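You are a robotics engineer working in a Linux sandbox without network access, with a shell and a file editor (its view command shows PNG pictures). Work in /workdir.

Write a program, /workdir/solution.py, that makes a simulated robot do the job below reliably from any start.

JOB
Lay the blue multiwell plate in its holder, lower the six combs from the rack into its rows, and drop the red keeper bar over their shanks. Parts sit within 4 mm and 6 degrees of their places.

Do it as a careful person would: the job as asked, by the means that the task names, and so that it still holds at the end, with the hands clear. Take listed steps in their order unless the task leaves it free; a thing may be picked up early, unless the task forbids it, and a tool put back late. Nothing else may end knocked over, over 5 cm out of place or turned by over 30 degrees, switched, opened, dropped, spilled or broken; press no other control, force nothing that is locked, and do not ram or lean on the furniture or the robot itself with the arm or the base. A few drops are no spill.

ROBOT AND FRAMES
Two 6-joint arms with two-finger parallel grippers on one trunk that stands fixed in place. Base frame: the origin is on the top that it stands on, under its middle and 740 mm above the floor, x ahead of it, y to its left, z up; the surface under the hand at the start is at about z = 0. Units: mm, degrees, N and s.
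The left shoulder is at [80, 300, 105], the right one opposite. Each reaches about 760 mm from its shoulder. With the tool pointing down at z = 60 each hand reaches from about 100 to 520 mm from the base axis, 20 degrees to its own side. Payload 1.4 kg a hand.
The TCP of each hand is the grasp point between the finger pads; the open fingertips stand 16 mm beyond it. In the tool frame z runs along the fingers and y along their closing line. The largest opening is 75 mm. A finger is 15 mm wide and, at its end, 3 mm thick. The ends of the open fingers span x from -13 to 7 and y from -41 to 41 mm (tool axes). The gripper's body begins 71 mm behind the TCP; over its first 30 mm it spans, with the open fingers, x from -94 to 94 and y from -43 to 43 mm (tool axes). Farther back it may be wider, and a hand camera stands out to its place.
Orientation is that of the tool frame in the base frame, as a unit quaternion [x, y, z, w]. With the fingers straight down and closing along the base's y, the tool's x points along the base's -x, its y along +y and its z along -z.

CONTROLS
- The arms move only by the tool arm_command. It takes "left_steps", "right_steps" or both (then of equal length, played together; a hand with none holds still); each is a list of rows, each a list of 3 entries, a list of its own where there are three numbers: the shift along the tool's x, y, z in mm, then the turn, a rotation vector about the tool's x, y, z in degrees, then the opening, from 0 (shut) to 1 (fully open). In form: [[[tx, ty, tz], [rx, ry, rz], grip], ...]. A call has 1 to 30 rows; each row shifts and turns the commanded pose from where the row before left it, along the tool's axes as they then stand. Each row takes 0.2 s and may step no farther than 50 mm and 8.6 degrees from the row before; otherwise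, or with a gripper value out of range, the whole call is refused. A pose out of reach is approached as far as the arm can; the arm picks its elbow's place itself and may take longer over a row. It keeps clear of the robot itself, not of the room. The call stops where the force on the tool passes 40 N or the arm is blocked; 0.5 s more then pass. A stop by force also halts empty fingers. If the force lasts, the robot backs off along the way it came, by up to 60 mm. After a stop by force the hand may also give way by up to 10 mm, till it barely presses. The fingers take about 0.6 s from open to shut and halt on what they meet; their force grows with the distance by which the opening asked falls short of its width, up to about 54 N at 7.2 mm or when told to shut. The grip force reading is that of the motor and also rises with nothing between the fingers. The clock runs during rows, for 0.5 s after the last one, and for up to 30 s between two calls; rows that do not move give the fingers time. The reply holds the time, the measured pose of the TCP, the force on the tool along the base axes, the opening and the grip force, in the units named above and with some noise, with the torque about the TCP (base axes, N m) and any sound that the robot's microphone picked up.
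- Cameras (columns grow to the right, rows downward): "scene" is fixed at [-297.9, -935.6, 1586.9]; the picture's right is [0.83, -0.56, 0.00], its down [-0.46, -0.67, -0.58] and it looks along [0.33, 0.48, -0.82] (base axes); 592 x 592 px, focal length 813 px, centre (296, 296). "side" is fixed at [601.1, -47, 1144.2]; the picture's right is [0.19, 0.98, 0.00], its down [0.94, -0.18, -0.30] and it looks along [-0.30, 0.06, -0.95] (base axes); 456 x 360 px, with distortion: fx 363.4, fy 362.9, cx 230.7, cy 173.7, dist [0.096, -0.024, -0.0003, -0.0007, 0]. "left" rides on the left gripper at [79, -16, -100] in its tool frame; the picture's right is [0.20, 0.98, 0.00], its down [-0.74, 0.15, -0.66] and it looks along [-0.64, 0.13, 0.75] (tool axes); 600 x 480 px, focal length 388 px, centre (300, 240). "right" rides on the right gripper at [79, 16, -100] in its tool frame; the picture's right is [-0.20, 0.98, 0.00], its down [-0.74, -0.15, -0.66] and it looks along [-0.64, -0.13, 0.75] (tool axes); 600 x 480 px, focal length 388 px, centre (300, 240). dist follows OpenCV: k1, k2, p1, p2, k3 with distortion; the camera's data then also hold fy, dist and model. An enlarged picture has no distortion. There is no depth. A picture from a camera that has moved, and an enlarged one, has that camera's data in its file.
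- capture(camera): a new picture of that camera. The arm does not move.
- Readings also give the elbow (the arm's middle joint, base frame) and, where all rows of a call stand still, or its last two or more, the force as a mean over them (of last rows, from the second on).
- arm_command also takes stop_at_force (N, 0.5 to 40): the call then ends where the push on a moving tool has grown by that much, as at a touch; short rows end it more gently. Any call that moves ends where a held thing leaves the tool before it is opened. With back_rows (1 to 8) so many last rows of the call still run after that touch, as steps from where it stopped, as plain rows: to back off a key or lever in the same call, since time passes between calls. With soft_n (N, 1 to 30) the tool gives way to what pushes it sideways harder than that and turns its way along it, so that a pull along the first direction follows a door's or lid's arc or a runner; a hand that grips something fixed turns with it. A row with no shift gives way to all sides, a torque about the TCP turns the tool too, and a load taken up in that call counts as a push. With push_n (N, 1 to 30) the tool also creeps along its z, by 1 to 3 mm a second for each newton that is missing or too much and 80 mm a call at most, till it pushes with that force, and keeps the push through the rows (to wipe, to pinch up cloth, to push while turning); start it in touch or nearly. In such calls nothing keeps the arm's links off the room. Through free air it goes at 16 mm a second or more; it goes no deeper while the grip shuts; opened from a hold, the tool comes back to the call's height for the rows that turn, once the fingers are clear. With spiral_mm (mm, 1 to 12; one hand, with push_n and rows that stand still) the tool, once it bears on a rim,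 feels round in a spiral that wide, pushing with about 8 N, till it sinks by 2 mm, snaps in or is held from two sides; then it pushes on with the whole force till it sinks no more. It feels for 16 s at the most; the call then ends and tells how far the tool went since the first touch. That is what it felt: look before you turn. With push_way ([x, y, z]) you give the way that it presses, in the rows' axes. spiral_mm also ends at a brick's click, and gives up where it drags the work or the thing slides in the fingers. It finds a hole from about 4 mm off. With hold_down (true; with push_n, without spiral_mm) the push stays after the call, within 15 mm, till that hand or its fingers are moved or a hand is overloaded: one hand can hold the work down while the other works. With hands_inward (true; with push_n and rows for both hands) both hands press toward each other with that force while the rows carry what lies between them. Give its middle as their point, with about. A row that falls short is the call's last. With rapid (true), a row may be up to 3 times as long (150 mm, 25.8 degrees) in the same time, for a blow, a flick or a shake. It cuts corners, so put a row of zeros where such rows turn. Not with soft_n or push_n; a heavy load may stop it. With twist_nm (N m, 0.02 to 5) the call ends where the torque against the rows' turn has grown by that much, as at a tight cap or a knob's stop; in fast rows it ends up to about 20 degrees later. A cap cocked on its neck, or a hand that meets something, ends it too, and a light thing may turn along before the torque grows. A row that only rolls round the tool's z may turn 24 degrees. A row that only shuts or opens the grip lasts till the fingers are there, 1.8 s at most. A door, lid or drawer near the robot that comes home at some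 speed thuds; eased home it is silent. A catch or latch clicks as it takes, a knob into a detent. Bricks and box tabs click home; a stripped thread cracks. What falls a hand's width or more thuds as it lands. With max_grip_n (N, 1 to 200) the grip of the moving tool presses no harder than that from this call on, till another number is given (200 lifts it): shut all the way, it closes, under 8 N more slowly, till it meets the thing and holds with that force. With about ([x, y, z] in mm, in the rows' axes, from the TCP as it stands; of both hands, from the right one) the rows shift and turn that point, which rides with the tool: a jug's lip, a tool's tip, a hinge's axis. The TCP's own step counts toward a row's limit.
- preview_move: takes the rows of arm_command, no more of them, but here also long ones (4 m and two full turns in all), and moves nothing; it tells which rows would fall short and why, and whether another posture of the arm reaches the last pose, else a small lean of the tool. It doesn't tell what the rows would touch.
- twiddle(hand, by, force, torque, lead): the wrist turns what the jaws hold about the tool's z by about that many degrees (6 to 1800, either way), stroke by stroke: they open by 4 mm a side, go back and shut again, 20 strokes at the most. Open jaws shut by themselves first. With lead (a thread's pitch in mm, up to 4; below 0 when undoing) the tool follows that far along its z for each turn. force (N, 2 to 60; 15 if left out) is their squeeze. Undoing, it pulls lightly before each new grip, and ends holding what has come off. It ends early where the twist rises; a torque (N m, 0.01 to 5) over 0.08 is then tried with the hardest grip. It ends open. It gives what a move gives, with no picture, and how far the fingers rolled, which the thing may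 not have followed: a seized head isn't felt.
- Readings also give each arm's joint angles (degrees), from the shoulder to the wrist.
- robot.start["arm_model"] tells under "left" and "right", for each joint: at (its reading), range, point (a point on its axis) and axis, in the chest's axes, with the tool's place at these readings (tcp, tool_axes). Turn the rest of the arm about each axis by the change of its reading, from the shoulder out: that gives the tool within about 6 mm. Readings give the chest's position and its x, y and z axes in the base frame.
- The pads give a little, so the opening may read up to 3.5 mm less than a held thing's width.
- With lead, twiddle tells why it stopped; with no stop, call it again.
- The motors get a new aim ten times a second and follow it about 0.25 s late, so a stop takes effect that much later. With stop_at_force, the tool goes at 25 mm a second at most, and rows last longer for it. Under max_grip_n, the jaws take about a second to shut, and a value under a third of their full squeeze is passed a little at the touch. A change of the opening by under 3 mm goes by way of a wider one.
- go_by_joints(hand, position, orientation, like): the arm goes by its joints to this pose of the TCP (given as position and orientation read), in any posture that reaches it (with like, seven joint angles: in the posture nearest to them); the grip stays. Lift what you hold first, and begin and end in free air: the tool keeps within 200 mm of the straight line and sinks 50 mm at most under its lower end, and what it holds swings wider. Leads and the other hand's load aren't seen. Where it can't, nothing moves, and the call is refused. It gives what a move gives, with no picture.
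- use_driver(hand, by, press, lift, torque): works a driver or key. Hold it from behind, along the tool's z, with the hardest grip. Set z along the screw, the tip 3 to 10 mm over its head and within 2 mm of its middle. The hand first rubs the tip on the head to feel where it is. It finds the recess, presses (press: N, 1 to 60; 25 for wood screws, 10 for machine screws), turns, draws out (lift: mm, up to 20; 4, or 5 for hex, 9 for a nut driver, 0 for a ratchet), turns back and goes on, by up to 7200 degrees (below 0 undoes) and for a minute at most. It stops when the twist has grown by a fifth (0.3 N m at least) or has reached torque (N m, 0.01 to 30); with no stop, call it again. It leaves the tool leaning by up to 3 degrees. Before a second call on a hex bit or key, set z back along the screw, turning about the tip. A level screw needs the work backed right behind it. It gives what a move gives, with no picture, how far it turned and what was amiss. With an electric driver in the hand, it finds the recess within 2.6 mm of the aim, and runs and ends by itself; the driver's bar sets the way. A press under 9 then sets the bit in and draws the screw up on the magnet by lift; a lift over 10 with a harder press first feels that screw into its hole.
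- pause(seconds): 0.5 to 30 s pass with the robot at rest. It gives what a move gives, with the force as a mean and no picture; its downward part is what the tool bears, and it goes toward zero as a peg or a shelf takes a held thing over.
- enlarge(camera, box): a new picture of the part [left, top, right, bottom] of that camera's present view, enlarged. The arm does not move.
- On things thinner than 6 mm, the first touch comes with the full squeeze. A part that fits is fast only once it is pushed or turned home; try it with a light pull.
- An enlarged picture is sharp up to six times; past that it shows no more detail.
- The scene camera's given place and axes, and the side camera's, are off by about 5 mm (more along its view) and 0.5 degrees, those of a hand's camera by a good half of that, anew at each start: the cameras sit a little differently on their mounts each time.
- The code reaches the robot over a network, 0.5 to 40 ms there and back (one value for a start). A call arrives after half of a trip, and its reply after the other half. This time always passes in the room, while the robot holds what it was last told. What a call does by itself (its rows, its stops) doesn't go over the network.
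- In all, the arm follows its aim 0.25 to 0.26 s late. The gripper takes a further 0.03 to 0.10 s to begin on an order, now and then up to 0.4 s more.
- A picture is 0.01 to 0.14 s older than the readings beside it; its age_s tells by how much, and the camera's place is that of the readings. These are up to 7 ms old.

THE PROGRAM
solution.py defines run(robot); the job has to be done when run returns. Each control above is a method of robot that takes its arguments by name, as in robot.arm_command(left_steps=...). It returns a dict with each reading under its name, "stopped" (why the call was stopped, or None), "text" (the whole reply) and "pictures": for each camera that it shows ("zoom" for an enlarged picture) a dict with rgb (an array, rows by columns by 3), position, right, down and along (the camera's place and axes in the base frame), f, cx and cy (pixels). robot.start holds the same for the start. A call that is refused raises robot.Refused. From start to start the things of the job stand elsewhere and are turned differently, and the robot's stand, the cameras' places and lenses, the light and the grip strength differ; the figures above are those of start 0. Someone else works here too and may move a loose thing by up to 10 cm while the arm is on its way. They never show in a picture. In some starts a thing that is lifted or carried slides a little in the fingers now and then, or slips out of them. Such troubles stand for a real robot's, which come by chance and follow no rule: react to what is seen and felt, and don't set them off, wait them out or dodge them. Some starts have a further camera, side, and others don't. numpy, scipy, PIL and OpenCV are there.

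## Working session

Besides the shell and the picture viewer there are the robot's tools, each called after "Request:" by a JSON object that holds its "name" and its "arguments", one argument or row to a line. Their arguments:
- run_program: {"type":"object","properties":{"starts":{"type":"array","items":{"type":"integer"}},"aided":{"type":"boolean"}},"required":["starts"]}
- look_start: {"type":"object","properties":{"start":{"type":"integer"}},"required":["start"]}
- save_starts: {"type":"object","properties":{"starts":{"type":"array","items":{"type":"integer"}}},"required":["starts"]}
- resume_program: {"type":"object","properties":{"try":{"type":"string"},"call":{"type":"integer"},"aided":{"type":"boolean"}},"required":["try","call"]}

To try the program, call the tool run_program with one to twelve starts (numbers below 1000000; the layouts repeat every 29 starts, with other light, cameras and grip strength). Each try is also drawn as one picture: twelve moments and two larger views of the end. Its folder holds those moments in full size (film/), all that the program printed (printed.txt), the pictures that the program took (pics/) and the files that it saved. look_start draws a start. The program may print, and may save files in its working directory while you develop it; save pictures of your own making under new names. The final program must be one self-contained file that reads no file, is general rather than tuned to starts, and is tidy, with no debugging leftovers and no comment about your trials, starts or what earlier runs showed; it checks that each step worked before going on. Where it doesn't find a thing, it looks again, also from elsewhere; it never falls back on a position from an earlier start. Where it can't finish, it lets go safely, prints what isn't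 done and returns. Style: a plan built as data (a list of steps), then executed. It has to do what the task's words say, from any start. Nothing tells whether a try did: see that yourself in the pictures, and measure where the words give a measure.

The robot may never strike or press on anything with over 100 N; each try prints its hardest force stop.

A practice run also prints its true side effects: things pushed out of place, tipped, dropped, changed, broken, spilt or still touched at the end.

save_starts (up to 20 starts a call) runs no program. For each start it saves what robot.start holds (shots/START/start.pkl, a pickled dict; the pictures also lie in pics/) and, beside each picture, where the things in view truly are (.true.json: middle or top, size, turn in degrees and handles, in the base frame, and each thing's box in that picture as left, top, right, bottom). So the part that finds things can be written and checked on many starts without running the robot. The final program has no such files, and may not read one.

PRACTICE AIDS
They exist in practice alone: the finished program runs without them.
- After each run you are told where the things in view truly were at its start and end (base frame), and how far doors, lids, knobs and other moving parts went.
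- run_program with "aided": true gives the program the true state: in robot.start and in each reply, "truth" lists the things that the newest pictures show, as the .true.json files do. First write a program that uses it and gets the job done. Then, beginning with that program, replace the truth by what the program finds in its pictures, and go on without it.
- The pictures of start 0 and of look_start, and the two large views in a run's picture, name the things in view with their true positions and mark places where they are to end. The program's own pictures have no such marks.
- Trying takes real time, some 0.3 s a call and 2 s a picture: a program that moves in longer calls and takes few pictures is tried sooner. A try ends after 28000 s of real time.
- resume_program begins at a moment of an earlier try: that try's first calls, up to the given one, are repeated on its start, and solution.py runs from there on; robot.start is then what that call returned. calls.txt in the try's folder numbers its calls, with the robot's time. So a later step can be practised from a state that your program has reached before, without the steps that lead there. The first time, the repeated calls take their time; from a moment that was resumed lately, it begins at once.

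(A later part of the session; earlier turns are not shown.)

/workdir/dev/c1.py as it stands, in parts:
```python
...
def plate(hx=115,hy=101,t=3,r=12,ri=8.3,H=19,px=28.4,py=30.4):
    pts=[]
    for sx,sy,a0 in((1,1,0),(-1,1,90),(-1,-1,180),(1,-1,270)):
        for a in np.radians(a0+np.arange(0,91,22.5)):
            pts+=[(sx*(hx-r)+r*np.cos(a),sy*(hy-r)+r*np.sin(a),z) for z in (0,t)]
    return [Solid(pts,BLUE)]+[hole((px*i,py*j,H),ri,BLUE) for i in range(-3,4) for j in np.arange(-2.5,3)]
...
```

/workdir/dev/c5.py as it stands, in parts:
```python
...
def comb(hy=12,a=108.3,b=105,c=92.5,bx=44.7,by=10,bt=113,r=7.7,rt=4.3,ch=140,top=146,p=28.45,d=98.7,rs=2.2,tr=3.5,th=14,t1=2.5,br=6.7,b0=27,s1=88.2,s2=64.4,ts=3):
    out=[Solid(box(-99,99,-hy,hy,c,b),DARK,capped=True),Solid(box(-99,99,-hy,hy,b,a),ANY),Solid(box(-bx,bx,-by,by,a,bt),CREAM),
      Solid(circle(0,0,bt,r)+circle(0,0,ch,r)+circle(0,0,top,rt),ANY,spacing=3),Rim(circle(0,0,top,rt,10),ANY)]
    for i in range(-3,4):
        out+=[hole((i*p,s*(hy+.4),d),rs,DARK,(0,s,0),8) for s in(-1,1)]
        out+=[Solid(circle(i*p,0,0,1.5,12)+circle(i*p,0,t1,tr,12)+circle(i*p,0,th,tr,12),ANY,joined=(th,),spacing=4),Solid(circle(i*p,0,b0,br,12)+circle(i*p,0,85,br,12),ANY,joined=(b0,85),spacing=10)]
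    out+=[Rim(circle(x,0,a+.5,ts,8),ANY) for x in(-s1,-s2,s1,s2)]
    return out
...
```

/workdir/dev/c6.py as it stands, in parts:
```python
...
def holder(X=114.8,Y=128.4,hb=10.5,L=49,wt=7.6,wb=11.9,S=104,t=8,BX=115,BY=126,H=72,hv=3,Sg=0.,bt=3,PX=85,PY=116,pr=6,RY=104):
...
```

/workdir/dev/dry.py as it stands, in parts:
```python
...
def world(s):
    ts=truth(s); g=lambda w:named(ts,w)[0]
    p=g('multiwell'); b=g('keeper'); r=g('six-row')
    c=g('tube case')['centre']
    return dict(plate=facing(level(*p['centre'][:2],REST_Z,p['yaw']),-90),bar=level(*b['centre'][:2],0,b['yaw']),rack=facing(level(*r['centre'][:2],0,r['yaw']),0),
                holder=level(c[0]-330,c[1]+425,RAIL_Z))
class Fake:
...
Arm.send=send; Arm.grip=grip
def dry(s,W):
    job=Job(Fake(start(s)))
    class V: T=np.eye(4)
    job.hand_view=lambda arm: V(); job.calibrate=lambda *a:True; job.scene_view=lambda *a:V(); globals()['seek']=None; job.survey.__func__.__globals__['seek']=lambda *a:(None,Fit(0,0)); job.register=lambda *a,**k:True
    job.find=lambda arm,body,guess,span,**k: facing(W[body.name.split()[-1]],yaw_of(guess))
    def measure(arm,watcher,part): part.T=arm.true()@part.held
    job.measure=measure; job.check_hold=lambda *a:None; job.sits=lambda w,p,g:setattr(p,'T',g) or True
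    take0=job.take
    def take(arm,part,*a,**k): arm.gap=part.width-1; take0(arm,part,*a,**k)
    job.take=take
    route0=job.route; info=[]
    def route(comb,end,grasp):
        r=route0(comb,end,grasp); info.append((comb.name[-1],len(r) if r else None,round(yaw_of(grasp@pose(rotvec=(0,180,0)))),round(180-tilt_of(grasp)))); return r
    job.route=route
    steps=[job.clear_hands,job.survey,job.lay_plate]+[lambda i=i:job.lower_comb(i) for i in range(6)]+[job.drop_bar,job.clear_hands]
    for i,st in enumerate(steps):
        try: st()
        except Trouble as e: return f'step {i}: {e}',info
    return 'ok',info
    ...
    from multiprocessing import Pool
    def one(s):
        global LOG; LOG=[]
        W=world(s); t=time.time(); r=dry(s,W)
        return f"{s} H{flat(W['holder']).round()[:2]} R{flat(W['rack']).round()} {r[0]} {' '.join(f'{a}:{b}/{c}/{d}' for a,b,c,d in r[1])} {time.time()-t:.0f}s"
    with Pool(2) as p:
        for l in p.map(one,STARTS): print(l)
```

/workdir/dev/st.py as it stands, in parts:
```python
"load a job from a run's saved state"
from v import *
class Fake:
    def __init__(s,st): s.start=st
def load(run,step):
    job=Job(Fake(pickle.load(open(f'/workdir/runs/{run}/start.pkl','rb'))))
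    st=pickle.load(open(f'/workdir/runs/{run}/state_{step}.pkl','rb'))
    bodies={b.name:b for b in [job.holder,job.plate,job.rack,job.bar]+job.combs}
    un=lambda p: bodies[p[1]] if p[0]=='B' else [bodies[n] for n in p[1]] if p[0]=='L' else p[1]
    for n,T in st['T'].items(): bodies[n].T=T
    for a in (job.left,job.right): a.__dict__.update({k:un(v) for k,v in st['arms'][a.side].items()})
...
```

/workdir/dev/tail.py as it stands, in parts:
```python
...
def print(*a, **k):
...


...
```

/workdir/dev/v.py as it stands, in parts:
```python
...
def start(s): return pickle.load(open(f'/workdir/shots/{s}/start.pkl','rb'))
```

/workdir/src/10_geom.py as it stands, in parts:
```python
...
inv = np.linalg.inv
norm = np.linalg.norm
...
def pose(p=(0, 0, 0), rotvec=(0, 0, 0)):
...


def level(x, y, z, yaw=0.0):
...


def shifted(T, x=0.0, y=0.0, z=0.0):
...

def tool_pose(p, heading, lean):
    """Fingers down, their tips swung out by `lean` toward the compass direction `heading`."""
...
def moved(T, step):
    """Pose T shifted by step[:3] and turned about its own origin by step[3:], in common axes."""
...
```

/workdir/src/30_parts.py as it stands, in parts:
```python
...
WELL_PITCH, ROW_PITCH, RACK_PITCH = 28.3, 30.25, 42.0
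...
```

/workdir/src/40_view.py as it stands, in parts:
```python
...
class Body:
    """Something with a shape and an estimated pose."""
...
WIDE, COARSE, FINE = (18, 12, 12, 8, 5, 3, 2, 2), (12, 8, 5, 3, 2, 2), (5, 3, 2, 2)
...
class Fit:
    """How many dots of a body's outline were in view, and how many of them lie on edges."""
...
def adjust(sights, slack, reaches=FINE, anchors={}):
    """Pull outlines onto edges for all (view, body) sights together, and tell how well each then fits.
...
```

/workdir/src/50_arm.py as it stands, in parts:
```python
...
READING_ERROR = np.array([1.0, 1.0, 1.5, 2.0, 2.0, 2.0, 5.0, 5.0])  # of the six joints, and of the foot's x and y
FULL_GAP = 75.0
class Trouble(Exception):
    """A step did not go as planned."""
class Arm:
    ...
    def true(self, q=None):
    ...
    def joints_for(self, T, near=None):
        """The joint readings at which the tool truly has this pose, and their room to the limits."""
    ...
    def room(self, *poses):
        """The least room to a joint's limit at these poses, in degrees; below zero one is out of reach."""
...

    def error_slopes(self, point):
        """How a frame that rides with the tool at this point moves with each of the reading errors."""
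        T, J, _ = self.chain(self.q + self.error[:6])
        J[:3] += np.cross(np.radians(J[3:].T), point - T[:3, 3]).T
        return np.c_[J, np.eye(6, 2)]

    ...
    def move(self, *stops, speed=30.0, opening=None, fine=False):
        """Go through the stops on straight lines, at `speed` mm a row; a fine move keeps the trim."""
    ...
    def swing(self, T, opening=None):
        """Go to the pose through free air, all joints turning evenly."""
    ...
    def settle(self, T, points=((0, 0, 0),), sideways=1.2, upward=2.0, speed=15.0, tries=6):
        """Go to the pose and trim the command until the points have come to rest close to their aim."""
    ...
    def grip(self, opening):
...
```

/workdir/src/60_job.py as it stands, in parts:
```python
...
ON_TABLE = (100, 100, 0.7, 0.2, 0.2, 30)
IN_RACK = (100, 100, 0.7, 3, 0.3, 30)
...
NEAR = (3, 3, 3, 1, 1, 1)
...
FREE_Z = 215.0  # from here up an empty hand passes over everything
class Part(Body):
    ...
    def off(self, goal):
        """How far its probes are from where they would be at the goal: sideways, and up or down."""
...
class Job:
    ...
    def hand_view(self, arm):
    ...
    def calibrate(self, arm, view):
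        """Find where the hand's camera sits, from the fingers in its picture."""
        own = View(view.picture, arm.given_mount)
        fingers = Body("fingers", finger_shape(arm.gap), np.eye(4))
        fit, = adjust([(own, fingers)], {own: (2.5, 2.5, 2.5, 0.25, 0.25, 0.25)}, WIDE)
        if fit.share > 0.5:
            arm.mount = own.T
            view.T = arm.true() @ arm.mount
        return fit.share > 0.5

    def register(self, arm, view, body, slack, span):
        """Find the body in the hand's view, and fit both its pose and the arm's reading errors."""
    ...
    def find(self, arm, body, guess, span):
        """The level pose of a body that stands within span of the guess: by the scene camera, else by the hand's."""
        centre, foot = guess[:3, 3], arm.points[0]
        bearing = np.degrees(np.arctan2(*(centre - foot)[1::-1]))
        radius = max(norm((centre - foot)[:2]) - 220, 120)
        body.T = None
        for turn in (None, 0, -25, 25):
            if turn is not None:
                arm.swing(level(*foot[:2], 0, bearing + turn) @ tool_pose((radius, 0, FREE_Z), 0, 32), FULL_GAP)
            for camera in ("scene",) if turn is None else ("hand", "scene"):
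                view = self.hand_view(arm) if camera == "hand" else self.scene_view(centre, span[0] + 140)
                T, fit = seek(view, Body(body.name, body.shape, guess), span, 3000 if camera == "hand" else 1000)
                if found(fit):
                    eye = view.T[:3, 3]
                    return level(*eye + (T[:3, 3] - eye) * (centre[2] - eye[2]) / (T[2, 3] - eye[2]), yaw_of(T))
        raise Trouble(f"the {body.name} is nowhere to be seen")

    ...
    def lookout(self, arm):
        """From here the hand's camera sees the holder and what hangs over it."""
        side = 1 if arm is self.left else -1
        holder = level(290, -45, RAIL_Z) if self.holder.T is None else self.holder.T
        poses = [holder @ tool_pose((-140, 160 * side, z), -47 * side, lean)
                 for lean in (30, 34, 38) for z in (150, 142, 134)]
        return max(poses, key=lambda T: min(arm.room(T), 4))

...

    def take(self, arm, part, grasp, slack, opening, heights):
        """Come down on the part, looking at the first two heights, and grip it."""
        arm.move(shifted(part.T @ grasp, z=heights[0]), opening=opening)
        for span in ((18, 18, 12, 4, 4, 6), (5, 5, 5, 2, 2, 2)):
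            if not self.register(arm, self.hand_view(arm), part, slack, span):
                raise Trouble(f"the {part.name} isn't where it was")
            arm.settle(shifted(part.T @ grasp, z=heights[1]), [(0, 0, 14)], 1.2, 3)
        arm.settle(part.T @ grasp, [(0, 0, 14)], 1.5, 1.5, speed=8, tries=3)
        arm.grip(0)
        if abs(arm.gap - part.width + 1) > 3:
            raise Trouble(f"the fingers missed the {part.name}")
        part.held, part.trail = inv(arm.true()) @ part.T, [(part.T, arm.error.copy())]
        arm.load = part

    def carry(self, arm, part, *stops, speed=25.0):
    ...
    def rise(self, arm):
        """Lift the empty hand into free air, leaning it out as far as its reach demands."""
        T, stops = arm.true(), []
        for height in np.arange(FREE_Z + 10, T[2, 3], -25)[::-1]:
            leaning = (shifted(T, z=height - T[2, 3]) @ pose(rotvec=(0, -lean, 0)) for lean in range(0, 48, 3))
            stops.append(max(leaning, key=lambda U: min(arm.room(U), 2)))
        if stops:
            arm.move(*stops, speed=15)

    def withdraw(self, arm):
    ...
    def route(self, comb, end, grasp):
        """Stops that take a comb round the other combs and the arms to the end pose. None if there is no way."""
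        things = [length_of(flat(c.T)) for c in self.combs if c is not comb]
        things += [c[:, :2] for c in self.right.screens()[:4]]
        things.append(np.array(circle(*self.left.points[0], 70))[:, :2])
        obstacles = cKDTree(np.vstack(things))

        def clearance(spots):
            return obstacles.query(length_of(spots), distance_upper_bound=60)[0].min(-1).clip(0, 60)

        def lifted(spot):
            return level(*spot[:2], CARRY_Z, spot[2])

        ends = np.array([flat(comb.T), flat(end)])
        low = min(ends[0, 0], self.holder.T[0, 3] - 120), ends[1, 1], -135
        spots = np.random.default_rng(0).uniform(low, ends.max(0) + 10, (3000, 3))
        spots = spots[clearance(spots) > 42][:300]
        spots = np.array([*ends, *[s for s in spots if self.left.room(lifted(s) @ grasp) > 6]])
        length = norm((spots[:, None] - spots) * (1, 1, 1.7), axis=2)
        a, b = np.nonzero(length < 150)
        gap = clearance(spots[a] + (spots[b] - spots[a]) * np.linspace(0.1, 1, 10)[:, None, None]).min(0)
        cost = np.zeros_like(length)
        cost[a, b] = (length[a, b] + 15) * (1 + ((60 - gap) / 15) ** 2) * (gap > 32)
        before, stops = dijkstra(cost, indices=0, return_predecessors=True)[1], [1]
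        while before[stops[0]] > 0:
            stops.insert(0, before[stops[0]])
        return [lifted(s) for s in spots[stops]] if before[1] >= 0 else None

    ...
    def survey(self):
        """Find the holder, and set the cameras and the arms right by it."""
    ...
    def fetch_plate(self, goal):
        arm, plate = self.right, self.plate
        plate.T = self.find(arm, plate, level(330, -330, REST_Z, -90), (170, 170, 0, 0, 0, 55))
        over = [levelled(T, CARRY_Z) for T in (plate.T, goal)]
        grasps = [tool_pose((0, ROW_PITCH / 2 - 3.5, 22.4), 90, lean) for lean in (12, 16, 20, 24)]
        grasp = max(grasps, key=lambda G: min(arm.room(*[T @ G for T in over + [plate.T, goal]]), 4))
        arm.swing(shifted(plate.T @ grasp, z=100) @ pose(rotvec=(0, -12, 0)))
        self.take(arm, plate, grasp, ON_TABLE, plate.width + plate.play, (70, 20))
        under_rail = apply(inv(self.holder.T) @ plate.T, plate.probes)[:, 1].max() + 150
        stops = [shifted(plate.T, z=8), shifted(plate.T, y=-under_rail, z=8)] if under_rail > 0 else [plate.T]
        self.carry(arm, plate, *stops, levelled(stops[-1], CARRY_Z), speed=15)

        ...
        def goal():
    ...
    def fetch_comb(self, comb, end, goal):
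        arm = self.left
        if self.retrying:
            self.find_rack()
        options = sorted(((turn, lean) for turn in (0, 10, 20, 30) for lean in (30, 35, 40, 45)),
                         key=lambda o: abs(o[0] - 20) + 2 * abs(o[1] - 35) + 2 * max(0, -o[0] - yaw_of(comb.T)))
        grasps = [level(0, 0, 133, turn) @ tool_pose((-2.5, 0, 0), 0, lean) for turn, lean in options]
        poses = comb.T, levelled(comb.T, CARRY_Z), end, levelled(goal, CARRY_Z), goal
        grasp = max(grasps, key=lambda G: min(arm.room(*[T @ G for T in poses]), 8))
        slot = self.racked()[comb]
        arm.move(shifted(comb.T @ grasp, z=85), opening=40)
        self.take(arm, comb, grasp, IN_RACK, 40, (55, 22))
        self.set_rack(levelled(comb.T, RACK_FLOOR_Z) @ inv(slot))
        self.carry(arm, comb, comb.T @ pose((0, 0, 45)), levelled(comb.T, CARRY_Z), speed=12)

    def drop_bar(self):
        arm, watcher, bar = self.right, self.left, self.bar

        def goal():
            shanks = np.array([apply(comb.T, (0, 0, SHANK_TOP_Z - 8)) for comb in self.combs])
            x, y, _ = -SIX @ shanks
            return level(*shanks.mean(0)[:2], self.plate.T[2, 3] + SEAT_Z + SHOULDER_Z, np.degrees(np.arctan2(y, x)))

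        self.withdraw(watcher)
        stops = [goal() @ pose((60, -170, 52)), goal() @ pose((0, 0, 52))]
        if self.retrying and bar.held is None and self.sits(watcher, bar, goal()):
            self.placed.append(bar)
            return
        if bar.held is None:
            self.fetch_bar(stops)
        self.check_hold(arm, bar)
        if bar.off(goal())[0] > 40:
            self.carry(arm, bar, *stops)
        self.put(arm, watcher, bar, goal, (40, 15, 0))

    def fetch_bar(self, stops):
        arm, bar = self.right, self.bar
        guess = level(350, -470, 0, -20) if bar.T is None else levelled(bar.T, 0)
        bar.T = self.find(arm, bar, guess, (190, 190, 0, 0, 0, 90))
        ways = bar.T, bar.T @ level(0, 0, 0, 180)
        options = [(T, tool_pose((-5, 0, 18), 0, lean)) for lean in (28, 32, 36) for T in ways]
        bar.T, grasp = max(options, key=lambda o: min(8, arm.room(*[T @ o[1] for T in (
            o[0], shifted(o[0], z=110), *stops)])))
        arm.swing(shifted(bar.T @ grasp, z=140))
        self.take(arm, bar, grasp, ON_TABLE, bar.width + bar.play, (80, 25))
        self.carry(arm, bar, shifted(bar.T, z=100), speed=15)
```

```bash
cd /workdir; for f in runs/01[34]_*/debug.txt; do grep -B2 -A0 'left the tool' $f | grep -v '!!!\|^Trouble\|^--' | grep '^ *[0-9]* t=' | sed "s|^|$(basename $(dirname $f)) |" | cut -c1-165; done; echo; sed -n '/step 9 /,$p' runs/014_start2/debug.txt | cut -c1-170 | grep -v '^ *fit' | head -44
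```

```text
013_start10 144 t=158.9 l at [268.8 264.4 141.4] miss [-0.4  0.6  0.3 -0.2 -0.1 -0.2] gap 40.0 F [-0.5, 0.6, 0.2]  
013_start10 145 t=160.4 l at [268.9 262.9 141.3] miss [-0.3 -0.9  0.3 -0.5 -0.  -0.4] gap 15.3 F [-1.3, 0.7, 1.4]  
013_start10 146 t=163.4 l at [270.9 261.8 250.5] miss [0. 0. 0. 0. 0. 0.] gap 0.0 F [0.3, 0.0, -0.3] stopped in row 11 (left hand): the held thing left the tool; the
014_start0  55 t=64.7 l at [422.4 194.4 141.2] miss [ 0.2 -0.   0.2 -0.1  0.   0.2] gap 40.0 F [0.3, -0.9, 0.4]  
014_start0  56 t=66.2 l at [422.5 194.1 141.6] miss [ 0.3 -0.3  0.6 -0.2 -0.1  0.2] gap 15.1 F [0.9, -0.1, -0.4]  
014_start0  57 t=68.3 l at [425.4 194.1 211.8] miss [0. 0. 0. 0. 0. 0.] gap 0.0 F [1.3, -1.1, 0.0] stopped in row 8 (left hand): the held thing left the tool; the co
014_start0 113 t=129.4 l at [423.  227.2 141.3] miss [ 0.5 -1.   0.3  0.2 -0.   0.2] gap 40.1 F [0.7, -0.7, 0.3]  
014_start0 114 t=130.9 l at [422.4 227.3 140.5] miss [-0.1 -0.9 -0.5  0.1 -0.   0.2] gap 15.1 F [1.4, -0.5, 1.3]  
014_start0 115 t=133.1 l at [423.8 228.1 213.9] miss [0. 0. 0. 0. 0. 0.] gap 0.0 F [1.2, -0.4, 1.1] stopped in row 9 (left hand): the held thing left the tool; the c
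014_start0 242 t=278.8 l at [417.5 356.6 141.3] miss [ 0.1  0.3  0.2 -0.1  0.1  0.3] gap 40.1 F [0.9, -0.4, 0.5]  
014_start0 243 t=280.5 l at [417.4 356.1 140.8] miss [ 0.  -0.2 -0.3 -0.5 -0.  -0.2] gap 15.1 F [1.1, -1.1, 1.0]  
014_start0 244 t=282.6 l at [421.3 354.2 212. ] miss [0. 0. 0. 0. 0. 0.] gap 0.0 F [3.3, -0.1, 2.5] stopped in row 8 (left hand): the held thing left the tool; the c
014_start11  84 t=100.3 l at [373.3 205.8 140.6] miss [ 0.2  0.5 -0.5  0.2  0.3  0. ] gap 39.8 F [1.7, -0.2, 1.1]  
014_start11  85 t=101.8 l at [373.6 205.5 140.1] miss [ 0.4  0.2 -0.9 -0.1  0.3  0.1] gap 15.2 F [1.1, -1.0, 1.4]  
014_start11  86 t=103.7 l at [376.1 205.8 197.7] miss [0. 0. 0. 0. 0. 0.] gap 0.0 F [1.3, -1.3, 1.4] stopped in row 7 (left hand): the held thing left the tool; the 
014_start11 132 t=158.3 l at [369.7 245.8 141.4] miss [ 0.  -0.4  0.3 -0.2  0.1  0.1] gap 40.2 F [0.9, -0.8, 0.3]  
014_start11 133 t=159.9 l at [369.7 246.5 141.4] miss [ 0.1  0.3  0.4 -0.1  0.1  0.3] gap 15.2 F [0.1, -0.3, -0.1]  
014_start11 134 t=162.0 l at [372.1 246.7 212.8] miss [0. 0. 0. 0. 0. 0.] gap 0.0 F [1.7, -0.8, 2.1] stopped in row 9 (left hand): the held thing left the tool; the 
014_start2 257 t=312.8 r at [ 357.5 -456.6   18.4] miss [-0.2  0.5  0.5 -0.1  0.   0.3] gap 52.1 F [0.5, 0.0, 0.3]  
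014_start2 258 t=314.4 r at [ 356.9 -456.4   17.7] miss [-0.8  0.6 -0.3  0.1  0.2 -0.1] gap 31.4 F [0.3, -0.2, 1.2]  
014_start2 259 t=316.7 r at [ 358.9 -456.8  117.3] miss [0. 0. 0. 0. 0. 0.] gap 0.0 F [-0.1, 0.3, 0.4] stopped in row 8 (right hand): the held thing left the tool; t

===== step 9 drop the keeper bar over the shanks (after call 244)
245 t=296.2 l at [230.8 -21.  223.4] miss [ 0.8 -1.2 -1.6  0.   0.   0. ] gap 23.1 F [-0.9, 1.4, -0.6]  
246 t=298.2 l at [165.5 137.9 228. ] miss [ 2.1 -3.5  2.  -0.4 -0.  -0.2] gap 74.9 F [-1.8, 0.3, -2.0]  
   seek keeper bar in 247_zoom: 200/1.00 [374.4 -451.9 -1.4 | -0.3 -0.2 -54.2] off [ 24.4  18.1  -1.4  -0.3   0.  -34.2] 1.5s
248 t=303.6 r at [ 367.3 -446.4  159.2] miss [-3.5  1.7  1.2  0.2  0.1  0.3] gap 74.9 F [-0.6, 0.2, -0.6]  
249 t=304.7 r at [ 370.4 -447.4  101.9] miss [-0.3  0.7  3.9  0.2 -0.2  0.2] gap 52.1 F [0.9, -0.9, 0.2]  
   seek keeper bar in 250_right: 102/0.92 [361.4 -464.3 -4.8 | -0.8 -0.8 -54.1] off [-12.3 -12.2  -4.8  -1.1   0.2   0.1] 0.5s
      keeper bar [363.4 -458.0 -0.1 | -0.0 -0.0 -53.8] truth off [-11.6  -0.9  -0.1] yaw 0.2 tilt 0
      right error [-0.5 -0.2  0.4  3.4 -0.7  3.6  3.5  0.3]
251 t=307.1 r at [ 361.5 -453.5   45.6] miss [ 1.1  0.4  2.7  0.  -0.4 -0.1] gap 52.1 F [-2.4, 0.5, -0.4]  
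252 t=308.0 r at [ 360.7 -453.7   43.6] miss [ 0.3  0.3  0.6 -0.1  0.  -0. ] gap 52.1 F [0.8, 0.6, 0.4]  
   seek keeper bar in 253_right: 140/0.92 [362.6 -456.9 2.0 | 1.4 0.6 -54.0] off [-0.7  1.   2.   1.3 -0.8 -0.2] 0.4s
      keeper bar [360.6 -461.1 -0.0 | 0.0 -0.0 -54.2] truth off [-14.4  -4.1  -0. ] yaw -0.2 tilt 0
      right error [-0.5 -0.   0.8  2.8  0.5  3.3  3.5  0.3]
254 t=309.4 r at [ 356.9 -457.9   41. ] miss [-0.7 -0.9 -2.  -0.   0.5  0.1] gap 52.1 F [-0.1, 0.4, -1.6]  
255 t=310.3 r at [ 357.5 -457.4   42.1] miss [-0.1 -0.4 -0.8  0.1  0.2  0.1] gap 52.1 F [-1.2, 1.0, -0.4]  
256 t=311.9 r at [ 357.7 -457.6   20.5] miss [ 0.1 -0.6  2.6 -0.2 -0.3  0.1] gap 52.1 F [2.2, -0.5, 0.1]  
257 t=312.8 r at [ 357.5 -456.6   18.4] miss [-0.2  0.5  0.5 -0.1  0.   0.3] gap 52.1 F [0.5, 0.0, 0.3]  
258 t=314.4 r at [ 356.9 -456.4   17.7] miss [-0.8  0.6 -0.3  0.1  0.2 -0.1] gap 31.4 F [0.3, -0.2, 1.2]  
259 t=316.7 r at [ 358.9 -456.8  117.3] miss [0. 0. 0. 0. 0. 0.] gap 0.0 F [-0.1, 0.3, 0.4] stopped in row 8 (right hand): the held thing left the tool; the commanded pos
!!!!! Trouble in step 9 at call 259: the right arm was stopped: stopped in row 8 (right hand): the held thing left the tool; the commanded pose is now the measured one
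Trouble: the right arm was stopped: stopped in row 8 (right hand): the held thing left the tool; the commanded pose is now the measured one
260 t=317.6 l at [165.5 138.  227.7] miss [ 2.1 -3.4  1.7 -0.1  0.  -0.1] gap 74.9 F [0.0, -1.2, -0.2]  
261 t=319.2 r at [ 359.4 -457.3  118.5] miss [-0.1 -0.1 -0.1  0.  -0.  -0. ] gap 20.1 F [0.7, 0.0, 0.7]  
262 t=321.8 r at [ 359.2 -457.6  223.6] miss [-0.2 -0.3 -1.4 -0.2 -0.2 -0. ] gap 20.1 F [-1.4, 0.5, -1.6]  
263 t=325.6 r at [ 167.4 -179.4  227. ] miss [ 2.6 -0.8  1.   0.4 -0.3 -0.8] gap 74.9 F [0.8, 0.4, 1.9]  
===== step 9 drop the keeper bar over the shanks (after call 263)
264 t=326.6 l at [165.5 138.  227.8] miss [ 2.1 -3.4  1.8 -0.1  0.  -0.1] gap 74.9 F [-0.6, 0.7, 0.1]  
      left error [ 0.2 -0.9  0.8  0.1  0.8  1.2 -6.3 -0.2]
      keeper bar [306.6 -15.9 116.8 | -0.1 0.6 0.5] truth off [-65.3 438.2 116.8] yaw 53.5 tilt 0
   seek keeper bar in 267_zoom: 200/1.00 [371.0 -448.2 -1.9 | 0.1 -0.5 -52.9] off [ 8.3 13.3 -1.9 -0.3 -0.3  1.2] 1.7s
268 t=332.4 r at [ 366.3 -442.5  155.7] miss [-0.8  2.1 -2.3 -0.1  0.2  0.5] gap 74.9 F [-0.5, 0.2, -1.2]  
269 t=333.5 r at [ 368.5 -443.1  100.1] miss [ 1.4  1.4  2.1 -0.   0.   0.3] gap 52.1 F [0.0, -0.6, 0.6]  
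   seek keeper bar in 270_right: 110/0.97 [358.1 -460.7 -2.6 | -1.8 -0.8 -52.5] off [-12.  -12.2  -2.6  -1.7   1.    0.4] 0.6s
      keeper bar [362.8 -452.3 -0.0 | -0.0 -0.0 -52.3] truth off [-9.2  1.7 -0. ] yaw 0.7 tilt 0
      right error [-0.5 -0.3  0.3  3.3 -1.4  3.9  3.6  0.3]
271 t=335.7 r at [ 362.3 -447.8   45.2] miss [ 2.5  0.5  2.2  0.  -0.3  0. ] gap 52.1 F [1.2, -0.6, 1.8]  
272 t=336.6 r at [ 359.4 -447.9   41.9] miss [-0.4  0.4 -1.1  0.2  0.   0. ] gap 52.1 F [0.7, 0.4, 0.2]  
   seek keeper bar in 273_right: 146/0.95 [361.5 -451.6 2.5 | 1.2 0.7 -52.5] off [-1.3  0.6  2.6  1.3 -0.5 -0.2] 0.4s
      keeper bar [360.0 -455.8 0.0 | -0.0 -0.0 -52.7] truth off [-12.   -1.8   0. ] yaw 0.3 tilt 0
      right error [-0.5 -0.   0.8  2.5 -0.2  3.6  3.6  0.3]
274 t=338.0 r at [ 354.8 -451.3   38.5] miss [-2.2  0.5 -4.5  0.1  0.7  0.1] gap 52.1 F [0.0, 0.4, -0.7]  
275 t=339.0 r at [ 356.1 -451.7   42.1] miss [-0.9  0.1 -0.9  0.1 -0.1  0.1] gap 52.1 F [0.7, -0.3, -0.5]  
276 t=340.5 r at [ 356.7 -452.6   20.7] miss [-0.3 -0.7  2.7 -0.1 -0.3  0. ] gap 52.1 F [0.1, 0.2, 0.7]  
```

```bash
cd /workdir/dev; cat > t2.py <<'EOF'
from st import *
np.set_printoptions(suppress=True,precision=0,linewidth=200)
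job=load('014_start7',2); arm=job.right
for err in (arm.error.copy(), np.array([-0.6,0.7,0.2,4.1,-0.8,-2.7,10.9,0.6]),np.zeros(8)):
  arm.error=err; print(err)
  for x,y in ((-140,160),(-120,160),(-140,140),(-100,170)):
    for z in (150,134,118):
        print(x,y,z,[ (lambda r:(r[0],round(r[1])))(arm.joints_for(job.holder.T@tool_pose((x,-y,z),47,lean))) for lean in (30,38)])
job=load('014_start3',9); arm=job.right; print(arm.error)
for yaw in (56,-124):
  for lean in (0,12,20,28,36):
    print(yaw,lean,[(lambda r:(r[0][3:],round(r[1])))(arm.joints_for(level(338,-524,z,yaw)@tool_pose((-5,0,18),0,lean))) for z in (0,80,140)])
EOF
python t2.py
```

```text
[ 1. -0.  2.  1. -2. -3.  0. -2.]
-140 160 150 [(array([ 61., -48., 106.,  89., 100.,  16.]), -3), (array([-104.,  -47.,  109.,  149.,   74., -153.]), -62)]
-140 160 134 [(array([ 61., -50., 110.,  87., 100.,  16.]), 0), (array([-104.,  -50.,  114.,  146.,   74., -153.]), -60)]
-140 160 118 [(array([ 61., -52., 115.,  85., 100.,  16.]), 2), (array([-104.,  -52.,  118.,  144.,   74., -153.]), -57)]
-120 160 150 [(array([ 42., -46., 106.,  87.,  90.,  -0.]), 0), (array([ 40., -53., 109.,  82.,  88.,  -2.]), 5)]
-120 160 134 [(array([ 42., -48., 111.,  84.,  90.,  -0.]), 3), (array([ 40., -55., 114.,  80.,  88.,  -2.]), 7)]
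-120 160 118 [(array([ 42., -50., 115.,  82.,  90.,  -0.]), 5), (array([ 40., -58., 118.,  78.,  88.,  -2.]), 9)]
-140 140 150 [(array([-110.,  -53.,  104.,  153.,   81., -157.]), -66), (array([ -98.,  -51.,  108.,  151.,   71., -147.]), -64)]
-140 140 134 [(array([-110.,  -55.,  109.,  150.,   81., -157.]), -64), (array([ -98.,  -53.,  113.,  149.,   71., -147.]), -62)]
-140 140 118 [(array([-110.,  -58.,  114.,  148.,   81., -157.]), -62), (array([ -98.,  -55.,  118.,  147.,   71., -147.]), -60)]
-100 170 150 [(array([ 24., -44., 105.,  86.,  81., -17.]), 0), (array([ 13., -49., 109.,  84.,  73., -24.]), 3)]
-100 170 134 [(array([ 24., -46., 110.,  84.,  81., -17.]), 3), (array([ 13., -52., 113.,  81.,  73., -24.]), 5)]
-100 170 118 [(array([ 24., -48., 115.,  81.,  81., -17.]), 5), (array([ 13., -54., 118.,  79.,  73., -24.]), 7)]
[-1.  1.  0.  4. -1. -3. 11.  1.]
-140 160 150 [(array([ 75., -49., 107.,  90., 104.,  27.]), -6), (array([ -73.,  -49.,  109.,  137.,   59., -124.]), -53)]
-140 160 134 [(array([ 75., -51., 112.,  87., 104.,  27.]), -3), (array([ -73.,  -51.,  113.,  134.,   59., -124.]), -50)]
-140 160 118 [(array([ 75., -54., 117.,  85., 104.,  27.]), -1), (array([ -73.,  -54.,  118.,  132.,   59., -124.]), -48)]
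-120 160 150 [(array([ 51., -48., 108.,  85.,  93.,   6.]), -1), (array([-126.,  -48.,  112.,  149.,   87., -172.]), -65)]
-120 160 134 [(array([ 51., -50., 113.,  83.,  93.,   6.]), 1), (array([-126.,  -50.,  117.,  147.,   87., -172.]), -63)]
-120 160 118 [(array([ 51., -53., 117.,  81.,  93.,   6.]), 3), (array([-126.,  -52.,  121.,  144.,   87., -172.]), -60)]
-140 140 150 [(array([ -99.,  -53.,  106.,  147.,   75., -148.]), -63), (array([ -81.,  -52.,  109.,  143.,   62., -133.]), -59)]
-140 140 134 [(array([ -99.,  -55.,  111.,  145.,   75., -148.]), -61), (array([ -81.,  -54.,  114.,  141.,   62., -133.]), -57)]
-140 140 118 [(array([ -99.,  -58.,  116.,  143.,   75., -148.]), -59), (array([ -81.,  -56.,  118.,  139.,   62., -133.]), -55)]
-100 170 150 [(array([ 28., -46., 108.,  85.,  81., -14.]), -1), (array([ 16., -52., 111.,  83.,  72., -23.]), 1)]
-100 170 134 [(array([ 28., -48., 112.,  83.,  81., -14.]), 1), (array([ 16., -54., 115.,  81.,  72., -23.]), 3)]
-100 170 118 [(array([ 28., -51., 117.,  80.,  81., -14.]), 4), (array([ 16., -57., 120.,  78.,  72., -23.]), 6)]
[0. 0. 0. 0. 0. 0. 0. 0.]
-140 160 150 [(array([-119.,  -50.,  108.,  151.,   83., -168.]), -63), (array([-104.,  -47.,  111.,  150.,   73., -157.]), -62)]
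-140 160 134 [(array([-119.,  -52.,  112.,  149.,   83., -168.]), -61), (array([-104.,  -49.,  116.,  148.,   73., -157.]), -60)]
-140 160 118 [(array([-119.,  -55.,  117.,  147.,   83., -168.]), -59), (array([-104.,  -51.,  121.,  145.,   73., -157.]), -57)]
-120 160 150 [(array([ 42., -46., 108.,  88.,  88.,  -4.]), 0), (array([ 38., -53., 112.,  84.,  85.,  -7.]), 4)]
-120 160 134 [(array([ 42., -48., 113.,  86.,  88.,  -4.]), 2), (array([ 38., -55., 116.,  82.,  85.,  -7.]), 6)]
-120 160 118 [(array([ 42., -51., 117.,  83.,  88.,  -4.]), 5), (array([ 38., -58., 121.,  79.,  85.,  -7.]), 9)]
-140 140 150 [(array([-110.,  -53.,  107.,  154.,   79., -160.]), -66), (array([ -97.,  -50.,  111.,  152.,   69., -150.]), -64)]
-140 140 134 [(array([-110.,  -55.,  112.,  152.,   79., -160.]), -64), (array([ -97.,  -53.,  115.,  150.,   69., -150.]), -62)]
-140 140 118 [(array([-110.,  -58.,  116.,  149.,   79., -160.]), -61), (array([ -97.,  -55.,  120.,  148.,   69., -150.]), -60)]
-100 170 150 [(array([ 23., -44., 108.,  88.,  79., -20.]), 0), (array([ 12., -49., 111.,  86.,  70., -28.]), 2)]
-100 170 134 [(array([ 23., -46., 112.,  85.,  79., -20.]), 3), (array([ 12., -52., 116.,  83.,  70., -28.]), 5)]
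-100 170 118 [(array([ 23., -48., 117.,  83.,  79., -20.]), 5), (array([ 12., -54., 120.,  81.,  70., -28.]), 7)]
[ 1. -2.  1. -3. -0. -2. -1.  1.]
56 0 [(array([ 58.,  90., -86.]), 29), (array([ 75.,  90., -86.]), 13), (array([ 89.,  90., -86.]), -1)]
56 12 [(array([ 60.,  78., -92.]), 24), (array([ 77.,  78., -92.]), 11), (array([ 92.,  78., -92.]), -4)]
56 20 [(array([ 63.,  70., -96.]), 19), (array([ 80.,  70., -96.]), 8), (array([ 94.,  70., -96.]), -6)]
56 28 [(array([  66.,   63., -101.]), 15), (array([  83.,   63., -101.]), 5), (array([  97.,   63., -101.]), -9)]
56 36 [(array([  70.,   55., -106.]), 9), (array([  87.,   55., -106.]), 1), (array([ 101.,   55., -106.]), -13)]
-124 0 [(array([59., 90., 82.]), 29), (array([76., 90., 82.]), 12), (array([90., 90., 82.]), -2)]
-124 12 [(array([ 58., 102.,  87.]), 30), (array([ 75., 102.,  87.]), 13), (array([ 89., 102.,  87.]), -1)]
-124 20 [(array([ 58., 110.,  91.]), 27), (array([ 76., 110.,  91.]), 12), (array([ 90., 110.,  91.]), -2)]
-124 28 [(array([ 60., 118.,  95.]), 23), (array([ 77., 118.,  95.]), 11), (array([ 91., 118.,  95.]), -3)]
-124 36 [(array([ 62., 126., 100.]), 18), (array([ 79., 126., 100.]), 9), (array([ 93., 126., 100.]), -5)]
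```

```bash
cd /workdir; python - <<'EOF'
import re
def sub(f,a,b,n=1):
    s=open(f).read(); assert s.count(a)>=1,(f,a); assert n==0 or s.count(a)==n,(f,a,s.count(a)); open(f,'w').write(s.replace(a,b))
A='src/50_arm.py'; J='src/60_job.py'
sub(A,'''    def error_slopes(self, point):''','''    def eased(self, T):
        """The pose, tipped away from the arm's foot as far as it takes to bring it within reach."""
        x, y = T[:2, 3] - self.points[0, :2]
        tip = np.array([0, 0, 0, y, -x, 0]) / np.hypot(x, y)
        return max((moved(T, angle * tip) for angle in range(0, 48, 3)), key=lambda U: min(self.room(U), 3))

    def error_slopes(self, point):''')
sub(J,'''        poses = [holder @ tool_pose((-140, 160 * side, z), -47 * side, lean)
                 for lean in (30, 34, 38) for z in (150, 142, 134)]
        return max(poses, key=lambda T: min(arm.room(T), 4))''','''        poses = [holder @ tool_pose((x, 160 * side, z), -47 * side, lean)
                 for lean in (30, 35, 40) for x in (-140, -125, -110) for z in (150, 140, 130)]
        return max(poses, key=lambda T: min(arm.room(T), 2))''')
sub(J,'''        T, stops = arm.true(), []
        for height in np.arange(FREE_Z + 10, T[2, 3], -25)[::-1]:
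            leaning = (shifted(T, z=height - T[2, 3]) @ pose(rotvec=(0, -lean, 0)) for lean in range(0, 48, 3))
            stops.append(max(leaning, key=lambda U: min(arm.room(U), 2)))
        if stops:
            arm.move(*stops, speed=15)
''','''        T = arm.true()
        if T[2, 3] < FREE_Z - 15:
            arm.move(*[arm.eased(shifted(T, z=z)) for z in np.arange(FREE_Z + 10 - T[2, 3], 0, -25)[::-1]], speed=15)
''')
sub(J,'''arm.swing(level(*foot[:2], 0, bearing + turn) @ tool_pose((radius, 0, FREE_Z), 0, 32), FULL_GAP)''',
'''over = level(*foot[:2], 0, bearing + turn) @ tool_pose((radius, 0, FREE_Z), 0, 30)
                arm.swing(arm.eased(over), FULL_GAP)''')
sub(J,'''        """Come down on the part, looking at the first two heights, and grip it."""
        arm.move(shifted(part.T @ grasp, z=heights[0]), opening=opening)
        for span in ((18, 18, 12, 4, 4, 6), (5, 5, 5, 2, 2, 2)):
            if not self.register(arm, self.hand_view(arm), part, slack, span):
                raise Trouble(f"the {part.name} isn't where it was")
            arm.settle(shifted(part.T @ grasp, z=heights[1]), [(0, 0, 14)], 1.2, 3)
        arm.settle(part.T @ grasp, [(0, 0, 14)], 1.5, 1.5, speed=8, tries=3)
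        arm.grip(0)
''','''        """Come down on the part, looking at it from two heights; gives the last view."""
        arm.move(arm.eased(shifted(part.T @ grasp, z=heights[0])), opening=opening)
        for span in ((18, 18, 12, 4, 4, 6), (5, 5, 5, 2, 2, 2)):
            view = self.hand_view(arm)
            if not self.register(arm, view, part, slack, span):
                raise Trouble(f"the {part.name} isn't where it was")
            arm.settle(shifted(part.T @ grasp, z=heights[1]), [(0, 0, 14)], 1.2, 3)
        return view

    def take(self, arm, part, grasp):
        arm.settle(part.T @ grasp, [(0, 0, 14)], 1.5, 1.5, speed=8, tries=3)
        arm.grip(0)
''')
sub(J,'def take(self, arm, part, grasp, slack, opening, heights):','def approach(self, arm, part, grasp, slack, opening, heights):')
sub(J,'''        arm.swing(shifted(plate.T @ grasp, z=100) @ pose(rotvec=(0, -12, 0)))
        self.take(arm, plate, grasp, ON_TABLE, plate.width + plate.play, (70, 20))
''','''        arm.swing(arm.eased(shifted(plate.T @ grasp, z=100)))
        self.approach(arm, plate, grasp, ON_TABLE, plate.width + plate.play, (70, 20))
        self.take(arm, plate, grasp)
''')
sub(J,'''        arm.move(shifted(comb.T @ grasp, z=85), opening=40)
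        self.take(arm, comb, grasp, IN_RACK, 40, (55, 22))
''','''        arm.move(arm.eased(shifted(comb.T @ grasp, z=85)), opening=40)
        view = self.approach(arm, comb, grasp, IN_RACK, 40, (55, 22))
        before = Body("stray comb", comb.shape, comb.T @ pose((0, -RACK_PITCH, 0)))
        if adjust([(view, before)], {before: NEAR}, COARSE)[0].share > 0.55:
            raise Trouble("the rack has been moved")
        self.take(arm, comb, grasp)
''')
sub(J,'''        bar.T, grasp = max(options, key=lambda o: min(8, arm.room(*[T @ o[1] for T in (
            o[0], shifted(o[0], z=110), *stops)])))
        arm.swing(shifted(bar.T @ grasp, z=140))
        self.take(arm, bar, grasp, ON_TABLE, bar.width + bar.play, (80, 25))
        self.carry(arm, bar, shifted(bar.T, z=100), speed=15)
''','''        bar.T, grasp = max(options, key=lambda o: min(12, arm.room(*[T @ o[1] for T in (
            o[0], shifted(o[0], z=40), *stops)])))
        arm.swing(arm.eased(shifted(bar.T @ grasp, z=140)))
        self.approach(arm, bar, grasp, ON_TABLE, bar.width + bar.play, (80, 25))
        self.take(arm, bar, grasp)
        self.carry(arm, bar, shifted(bar.T, z=40), arm.eased(shifted(bar.T @ grasp, z=110)) @ inv(grasp), speed=15)
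''')
sub(J,'''        if bar.off(goal())[0] > 40:
            self.carry(arm, bar, *stops)''','''        if bar.off(goal())[0] > 40:
            arm.swing(stops[0] @ inv(bar.held))
            self.carry(arm, bar, *stops)''')
sub(J,'''        low = min(ends[0, 0], self.holder.T[0, 3] - 120), ends[1, 1], -135
        spots = np.random.default_rng(0).uniform(low, ends.max(0) + 10, (3000, 3))
        spots = spots[clearance(spots) > 42][:300]
        spots = np.array([*ends, *[s for s in spots if self.left.room(lifted(s) @ grasp) > 6]])
        length = norm((spots[:, None] - spots) * (1, 1, 1.7), axis=2)
        a, b = np.nonzero(length < 150)
        gap = clearance(spots[a] + (spots[b] - spots[a]) * np.linspace(0.1, 1, 10)[:, None, None]).min(0)
''','''        low, high = ends.min(0) - (30, 0, 45), np.maximum(ends.max(0) + 10, (340, 0, 0))
        spots = np.random.default_rng(0).uniform(low, high, (8000, 3))
        spots = spots[clearance(spots) > 42][:1200]
        spots = np.array([*ends, *[s for s in spots if self.left.room(lifted(s) @ grasp) > 6]])
        length = norm((spots[:, None] - spots) * (1, 1, 1.7), axis=2)
        near = length <= np.sort(length)[:, :30].max(1)
        a, b = np.nonzero(near | near.T)
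        gap = clearance(spots[a] + (spots[b] - spots[a]) * np.linspace(1 / 6, 1, 6)[:, None, None]).min(0)
''')
sub('dev/dry.py','''job.hand_view=lambda arm: V();''','''job.survey.__func__.__globals__['adjust']=lambda *a:[Fit(0,0)]; job.hand_view=lambda arm: V();''')
sub('dev/dry.py','''    def one(s):
        global LOG; LOG=[]
        W=world(s); t=time.time(); r=dry(s,W)''','''    def one(s):
        global LOG; LOG=[]
        W=world(s); t=time.time(); rnd=np.random.default_rng(s+100*SEED)
        if SEED: W['bar']=level(*(W['bar'][:2,3]+rnd.uniform(-60,60,2)),0,rnd.uniform(0,180))
        r=dry(s,W,rnd)''')
sub('dev/dry.py','''def dry(s,W):
    job=Job(Fake(start(s)))''','''SEED=int(sys.argv[1]) if len(sys.argv)>1 else 0
def dry(s,W,rnd):
    job=Job(Fake(start(s)))
    if SEED:
        for a in (job.left,job.right): a.error=rnd.normal(0,READING_ERROR)''')
EOF
cd dev; for k in 0 1 2; do OMP_NUM_THREADS=1 python dry.py $k | cut -c1-130; done
```

```text
0 H[308. -22.] R[422. 291.   2.] ok 1:10/20/35 2:15/20/35 3:16/20/35 4:13/20/35 5:12/20/35 6:9/20/35 14s
1 H[308. -22.] R[380. 305.  -9.] step 4: there is no way for comb 2 1:12/20/35 2:None/20/35 5s
2 H[308. -22.] R[379. 286. -25.] ok 1:10/30/35 2:15/30/35 3:15/30/35 4:14/30/35 5:12/30/35 6:10/30/35 13s
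3 H[258. -72.] R[300. 242.   5.] step 4: there is no way for comb 2 1:12/10/40 2:None/10/35 5s
4 H[308. -22.] R[292. 327.  12.] ok 1:10/10/40 2:14/20/35 3:15/20/35 4:15/20/35 5:13/20/35 6:9/20/35 13s
5 H[308. -22.] R[371. 269. -15.] step 4: there is no way for comb 2 1:11/20/35 2:None/20/35 5s
6 H[258. -72.] R[342. 233. -16.] step 4: there is no way for comb 2 1:11/20/35 2:None/20/35 5s
7 H[258. -72.] R[339. 235.  16.] step 4: there is no way for comb 2 1:10/0/40 2:None/0/35 6s
8 H[308. -22.] R[399. 289.   0.] step 4: there is no way for comb 2 1:10/20/35 2:None/20/35 5s
10 H[258. -72.] R[282. 273. -22.] ok 1:9/20/35 2:13/20/35 3:15/20/35 4:14/20/35 5:14/20/35 6:10/20/35 13s
11 H[308. -22.] R[374. 260.   4.] step 4: there is no way for comb 2 1:11/20/40 2:None/20/35 5s
12 H[308. -72.] R[414. 259.   7.] ok 1:10/20/40 2:15/20/35 3:16/20/35 4:13/20/35 5:13/20/35 6:11/20/35 15s
13 H[308. -72.] R[377. 263. -25.] ok 1:11/30/40 2:16/30/35 3:15/30/35 4:14/30/35 5:12/30/35 6:10/30/35 14s
15 H[308. -22.] R[354. 330. -21.] ok 1:10/20/35 2:18/20/35 3:15/20/35 4:13/20/35 5:11/20/35 6:11/20/35 13s
16 H[258. -72.] R[272. 291. -16.] ok 1:10/20/40 2:13/20/35 3:16/20/35 4:14/20/35 5:13/20/35 6:11/20/35 13s
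17 H[258. -72.] R[290. 287. -19.] ok 1:10/20/35 2:14/20/35 3:15/20/35 4:14/20/35 5:12/20/35 6:11/20/35 13s
18 H[258. -72.] R[365. 212.   4.] step 4: there is no way for comb 2 1:9/10/35 2:None/10/35 6s
19 H[308. -72.] R[314. 291.  28.] step 4: there is no way for comb 2 1:13/0/45 2:None/10/40 6s
0 H[308. -22.] R[422. 291.   2.] ok 1:10/20/35 2:15/20/35 3:16/20/35 4:13/20/35 5:12/20/35 6:9/20/35 14s
1 H[308. -22.] R[380. 305.  -9.] step 4: there is no way for comb 2 1:12/20/35 2:None/20/35 5s
2 H[308. -22.] R[379. 286. -25.] ok 1:10/30/35 2:15/30/35 3:15/30/35 4:14/30/35 5:13/30/35 6:11/30/35 14s
3 H[258. -72.] R[300. 242.   5.] step 4: there is no way for comb 2 1:11/10/40 2:None/10/35 5s
4 H[308. -22.] R[292. 327.  12.] ok 1:10/10/40 2:14/20/35 3:15/20/35 4:15/20/35 5:14/20/35 6:11/20/35 13s
5 H[308. -22.] R[371. 269. -15.] step 4: there is no way for comb 2 1:11/20/35 2:None/20/35 5s
6 H[258. -72.] R[342. 233. -16.] step 4: there is no way for comb 2 1:11/20/35 2:None/20/35 5s
7 H[258. -72.] R[339. 235.  16.] step 4: there is no way for comb 2 1:10/0/40 2:None/10/40 6s
8 H[308. -22.] R[399. 289.   0.] step 4: there is no way for comb 2 1:10/20/35 2:None/20/35 5s
10 H[258. -72.] R[282. 273. -22.] ok 1:10/20/35 2:13/20/35 3:15/20/35 4:14/20/35 5:14/20/35 6:10/20/35 15s
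11 H[308. -22.] R[374. 260.   4.] step 4: there is no way for comb 2 1:11/20/40 2:None/20/35 6s
12 H[308. -72.] R[414. 259.   7.] ok 1:9/20/40 2:15/20/35 3:15/20/35 4:13/20/35 5:12/20/35 6:10/20/35 16s
13 H[308. -72.] R[377. 263. -25.] ok 1:10/30/35 2:16/30/35 3:15/30/35 4:14/30/35 5:12/30/35 6:11/30/35 15s
15 H[308. -22.] R[354. 330. -21.] ok 1:10/20/35 2:18/20/35 3:15/20/35 4:13/20/35 5:11/20/35 6:9/20/35 14s
16 H[258. -72.] R[272. 291. -16.] ok 1:10/20/40 2:13/20/35 3:16/20/35 4:15/20/35 5:13/20/35 6:11/20/35 14s
17 H[258. -72.] R[290. 287. -19.] ok 1:10/20/35 2:14/20/35 3:15/20/35 4:14/20/35 5:12/20/35 6:11/20/35 14s
18 H[258. -72.] R[365. 212.   4.] step 4: there is no way for comb 2 1:9/10/35 2:None/10/35 6s
19 H[308. -72.] R[314. 291.  28.] step 4: there is no way for comb 2 1:13/0/45 2:None/10/40 7s
0 H[308. -22.] R[422. 291.   2.] ok 1:10/20/35 2:15/20/35 3:16/20/35 4:13/20/35 5:12/20/35 6:9/20/35 17s
1 H[308. -22.] R[380. 305.  -9.] step 4: there is no way for comb 2 1:12/20/35 2:None/20/35 6s
2 H[308. -22.] R[379. 286. -25.] ok 1:10/30/35 2:15/30/35 3:15/30/35 4:14/30/35 5:13/30/35 6:10/30/35 15s
3 H[258. -72.] R[300. 242.   5.] step 4: there is no way for comb 2 1:12/10/40 2:None/10/35 6s
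4 H[308. -22.] R[292. 327.  12.] ok 1:10/10/40 2:14/10/35 3:15/20/35 4:15/20/35 5:12/20/35 6:9/20/35 15s
5 H[308. -22.] R[371. 269. -15.] step 4: there is no way for comb 2 1:11/20/35 2:None/20/35 5s
6 H[258. -72.] R[342. 233. -16.] step 4: there is no way for comb 2 1:11/20/35 2:None/20/35 6s
7 H[258. -72.] R[339. 235.  16.] step 4: there is no way for comb 2 1:10/0/40 2:None/0/35 6s
8 H[308. -22.] R[399. 289.   0.] step 4: there is no way for comb 2 1:10/20/35 2:None/20/35 6s
10 H[258. -72.] R[282. 273. -22.] ok 1:9/20/35 2:13/20/35 3:15/20/35 4:14/20/35 5:13/20/35 6:12/20/35 15s
11 H[308. -22.] R[374. 260.   4.] step 4: there is no way for comb 2 1:11/20/40 2:None/20/35 5s
12 H[308. -72.] R[414. 259.   7.] ok 1:10/20/40 2:15/20/35 3:16/20/35 4:13/20/35 5:12/20/35 6:11/20/35 16s
13 H[308. -72.] R[377. 263. -25.] ok 1:11/30/40 2:16/30/35 3:15/30/35 4:14/30/35 5:12/30/35 6:10/30/35 15s
15 H[308. -22.] R[354. 330. -21.] ok 1:10/20/35 2:18/20/35 3:14/20/35 4:13/20/35 5:11/20/35 6:8/20/35 14s
16 H[258. -72.] R[272. 291. -16.] ok 1:10/20/40 2:13/20/35 3:16/20/35 4:15/20/35 5:13/20/35 6:11/20/35 14s
17 H[258. -72.] R[290. 287. -19.] ok 1:10/20/35 2:14/20/35 3:15/20/35 4:14/20/35 5:12/20/35 6:11/20/35 14s
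18 H[258. -72.] R[365. 212.   4.] step 4: there is no way for comb 2 1:9/10/35 2:None/10/35 6s
19 H[308. -72.] R[314. 291.  28.] step 4: there is no way for comb 2 1:13/0/45 2:None/0/40 6s
```

```bash
cd /workdir; python - <<'EOF'
def sub(f,a,b,n=1):
    s=open(f).read(); assert s.count(a)>=1,(f,a); assert n==0 or s.count(a)==n,(f,a,s.count(a)); open(f,'w').write(s.replace(a,b))
J='src/60_job.py'
sub(J,'''        low, high = ends.min(0) - (30, 0, 45), np.maximum(ends.max(0) + 10, (340, 0, 0))
        spots = np.random.default_rng(0).uniform(low, high, (8000, 3))
''','''        low = min(ends[0, 0], self.holder.T[0, 3] - 130), ends[1, 1] - 10, -135
        spots = np.random.default_rng().uniform(low, np.maximum(ends.max(0) + 10, (340, 0, 0)), (8000, 3))
''')
EOF
cd dev; for k in 0 1 2; do OMP_NUM_THREADS=1 python dry.py $k | cut -c1-130 | awk '/ ok /{n++; if(n<3)print; next}{print}END{print n" ok"}'; done
```

```text
0 H[308. -22.] R[422. 291.   2.] ok 1:6/20/35 2:12/20/35 3:13/20/35 4:14/20/35 5:11/20/35 6:9/20/35 15s
1 H[308. -22.] R[380. 305.  -9.] ok 1:7/20/35 2:11/20/35 3:11/20/35 4:13/20/35 5:12/20/35 6:10/20/35 15s
18 ok
0 H[308. -22.] R[422. 291.   2.] ok 1:6/20/35 2:12/20/35 3:12/20/35 4:13/20/35 5:13/20/35 6:9/20/35 14s
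1 H[308. -22.] R[380. 305.  -9.] ok 1:6/20/35 2:11/20/35 3:12/20/35 4:13/20/35 5:14/20/35 6:10/20/35 13s
8 H[308. -22.] R[399. 289.   0.] step 8: there is no way for comb 6 1:6/20/35 2:11/20/35 3:13/20/35 4:13/20/35 5:12/20/35 6:None/2
17 ok
0 H[308. -22.] R[422. 291.   2.] ok 1:6/20/35 2:11/20/35 3:13/20/35 4:13/20/35 5:12/20/35 6:10/20/35 14s
1 H[308. -22.] R[380. 305.  -9.] ok 1:6/20/35 2:11/20/35 3:12/20/35 4:12/20/35 5:13/20/35 6:9/20/35 13s
4 H[308. -22.] R[292. 327.  12.] step 8: there is no way for comb 6 1:8/10/40 2:10/10/35 3:12/20/35 4:16/20/35 5:13/20/35 6:None/2
15 H[308. -22.] R[354. 330. -21.] step 8: there is no way for comb 6 1:8/20/35 2:10/20/35 3:10/20/35 4:11/20/35 5:12/20/35 6:None/
16 ok
```

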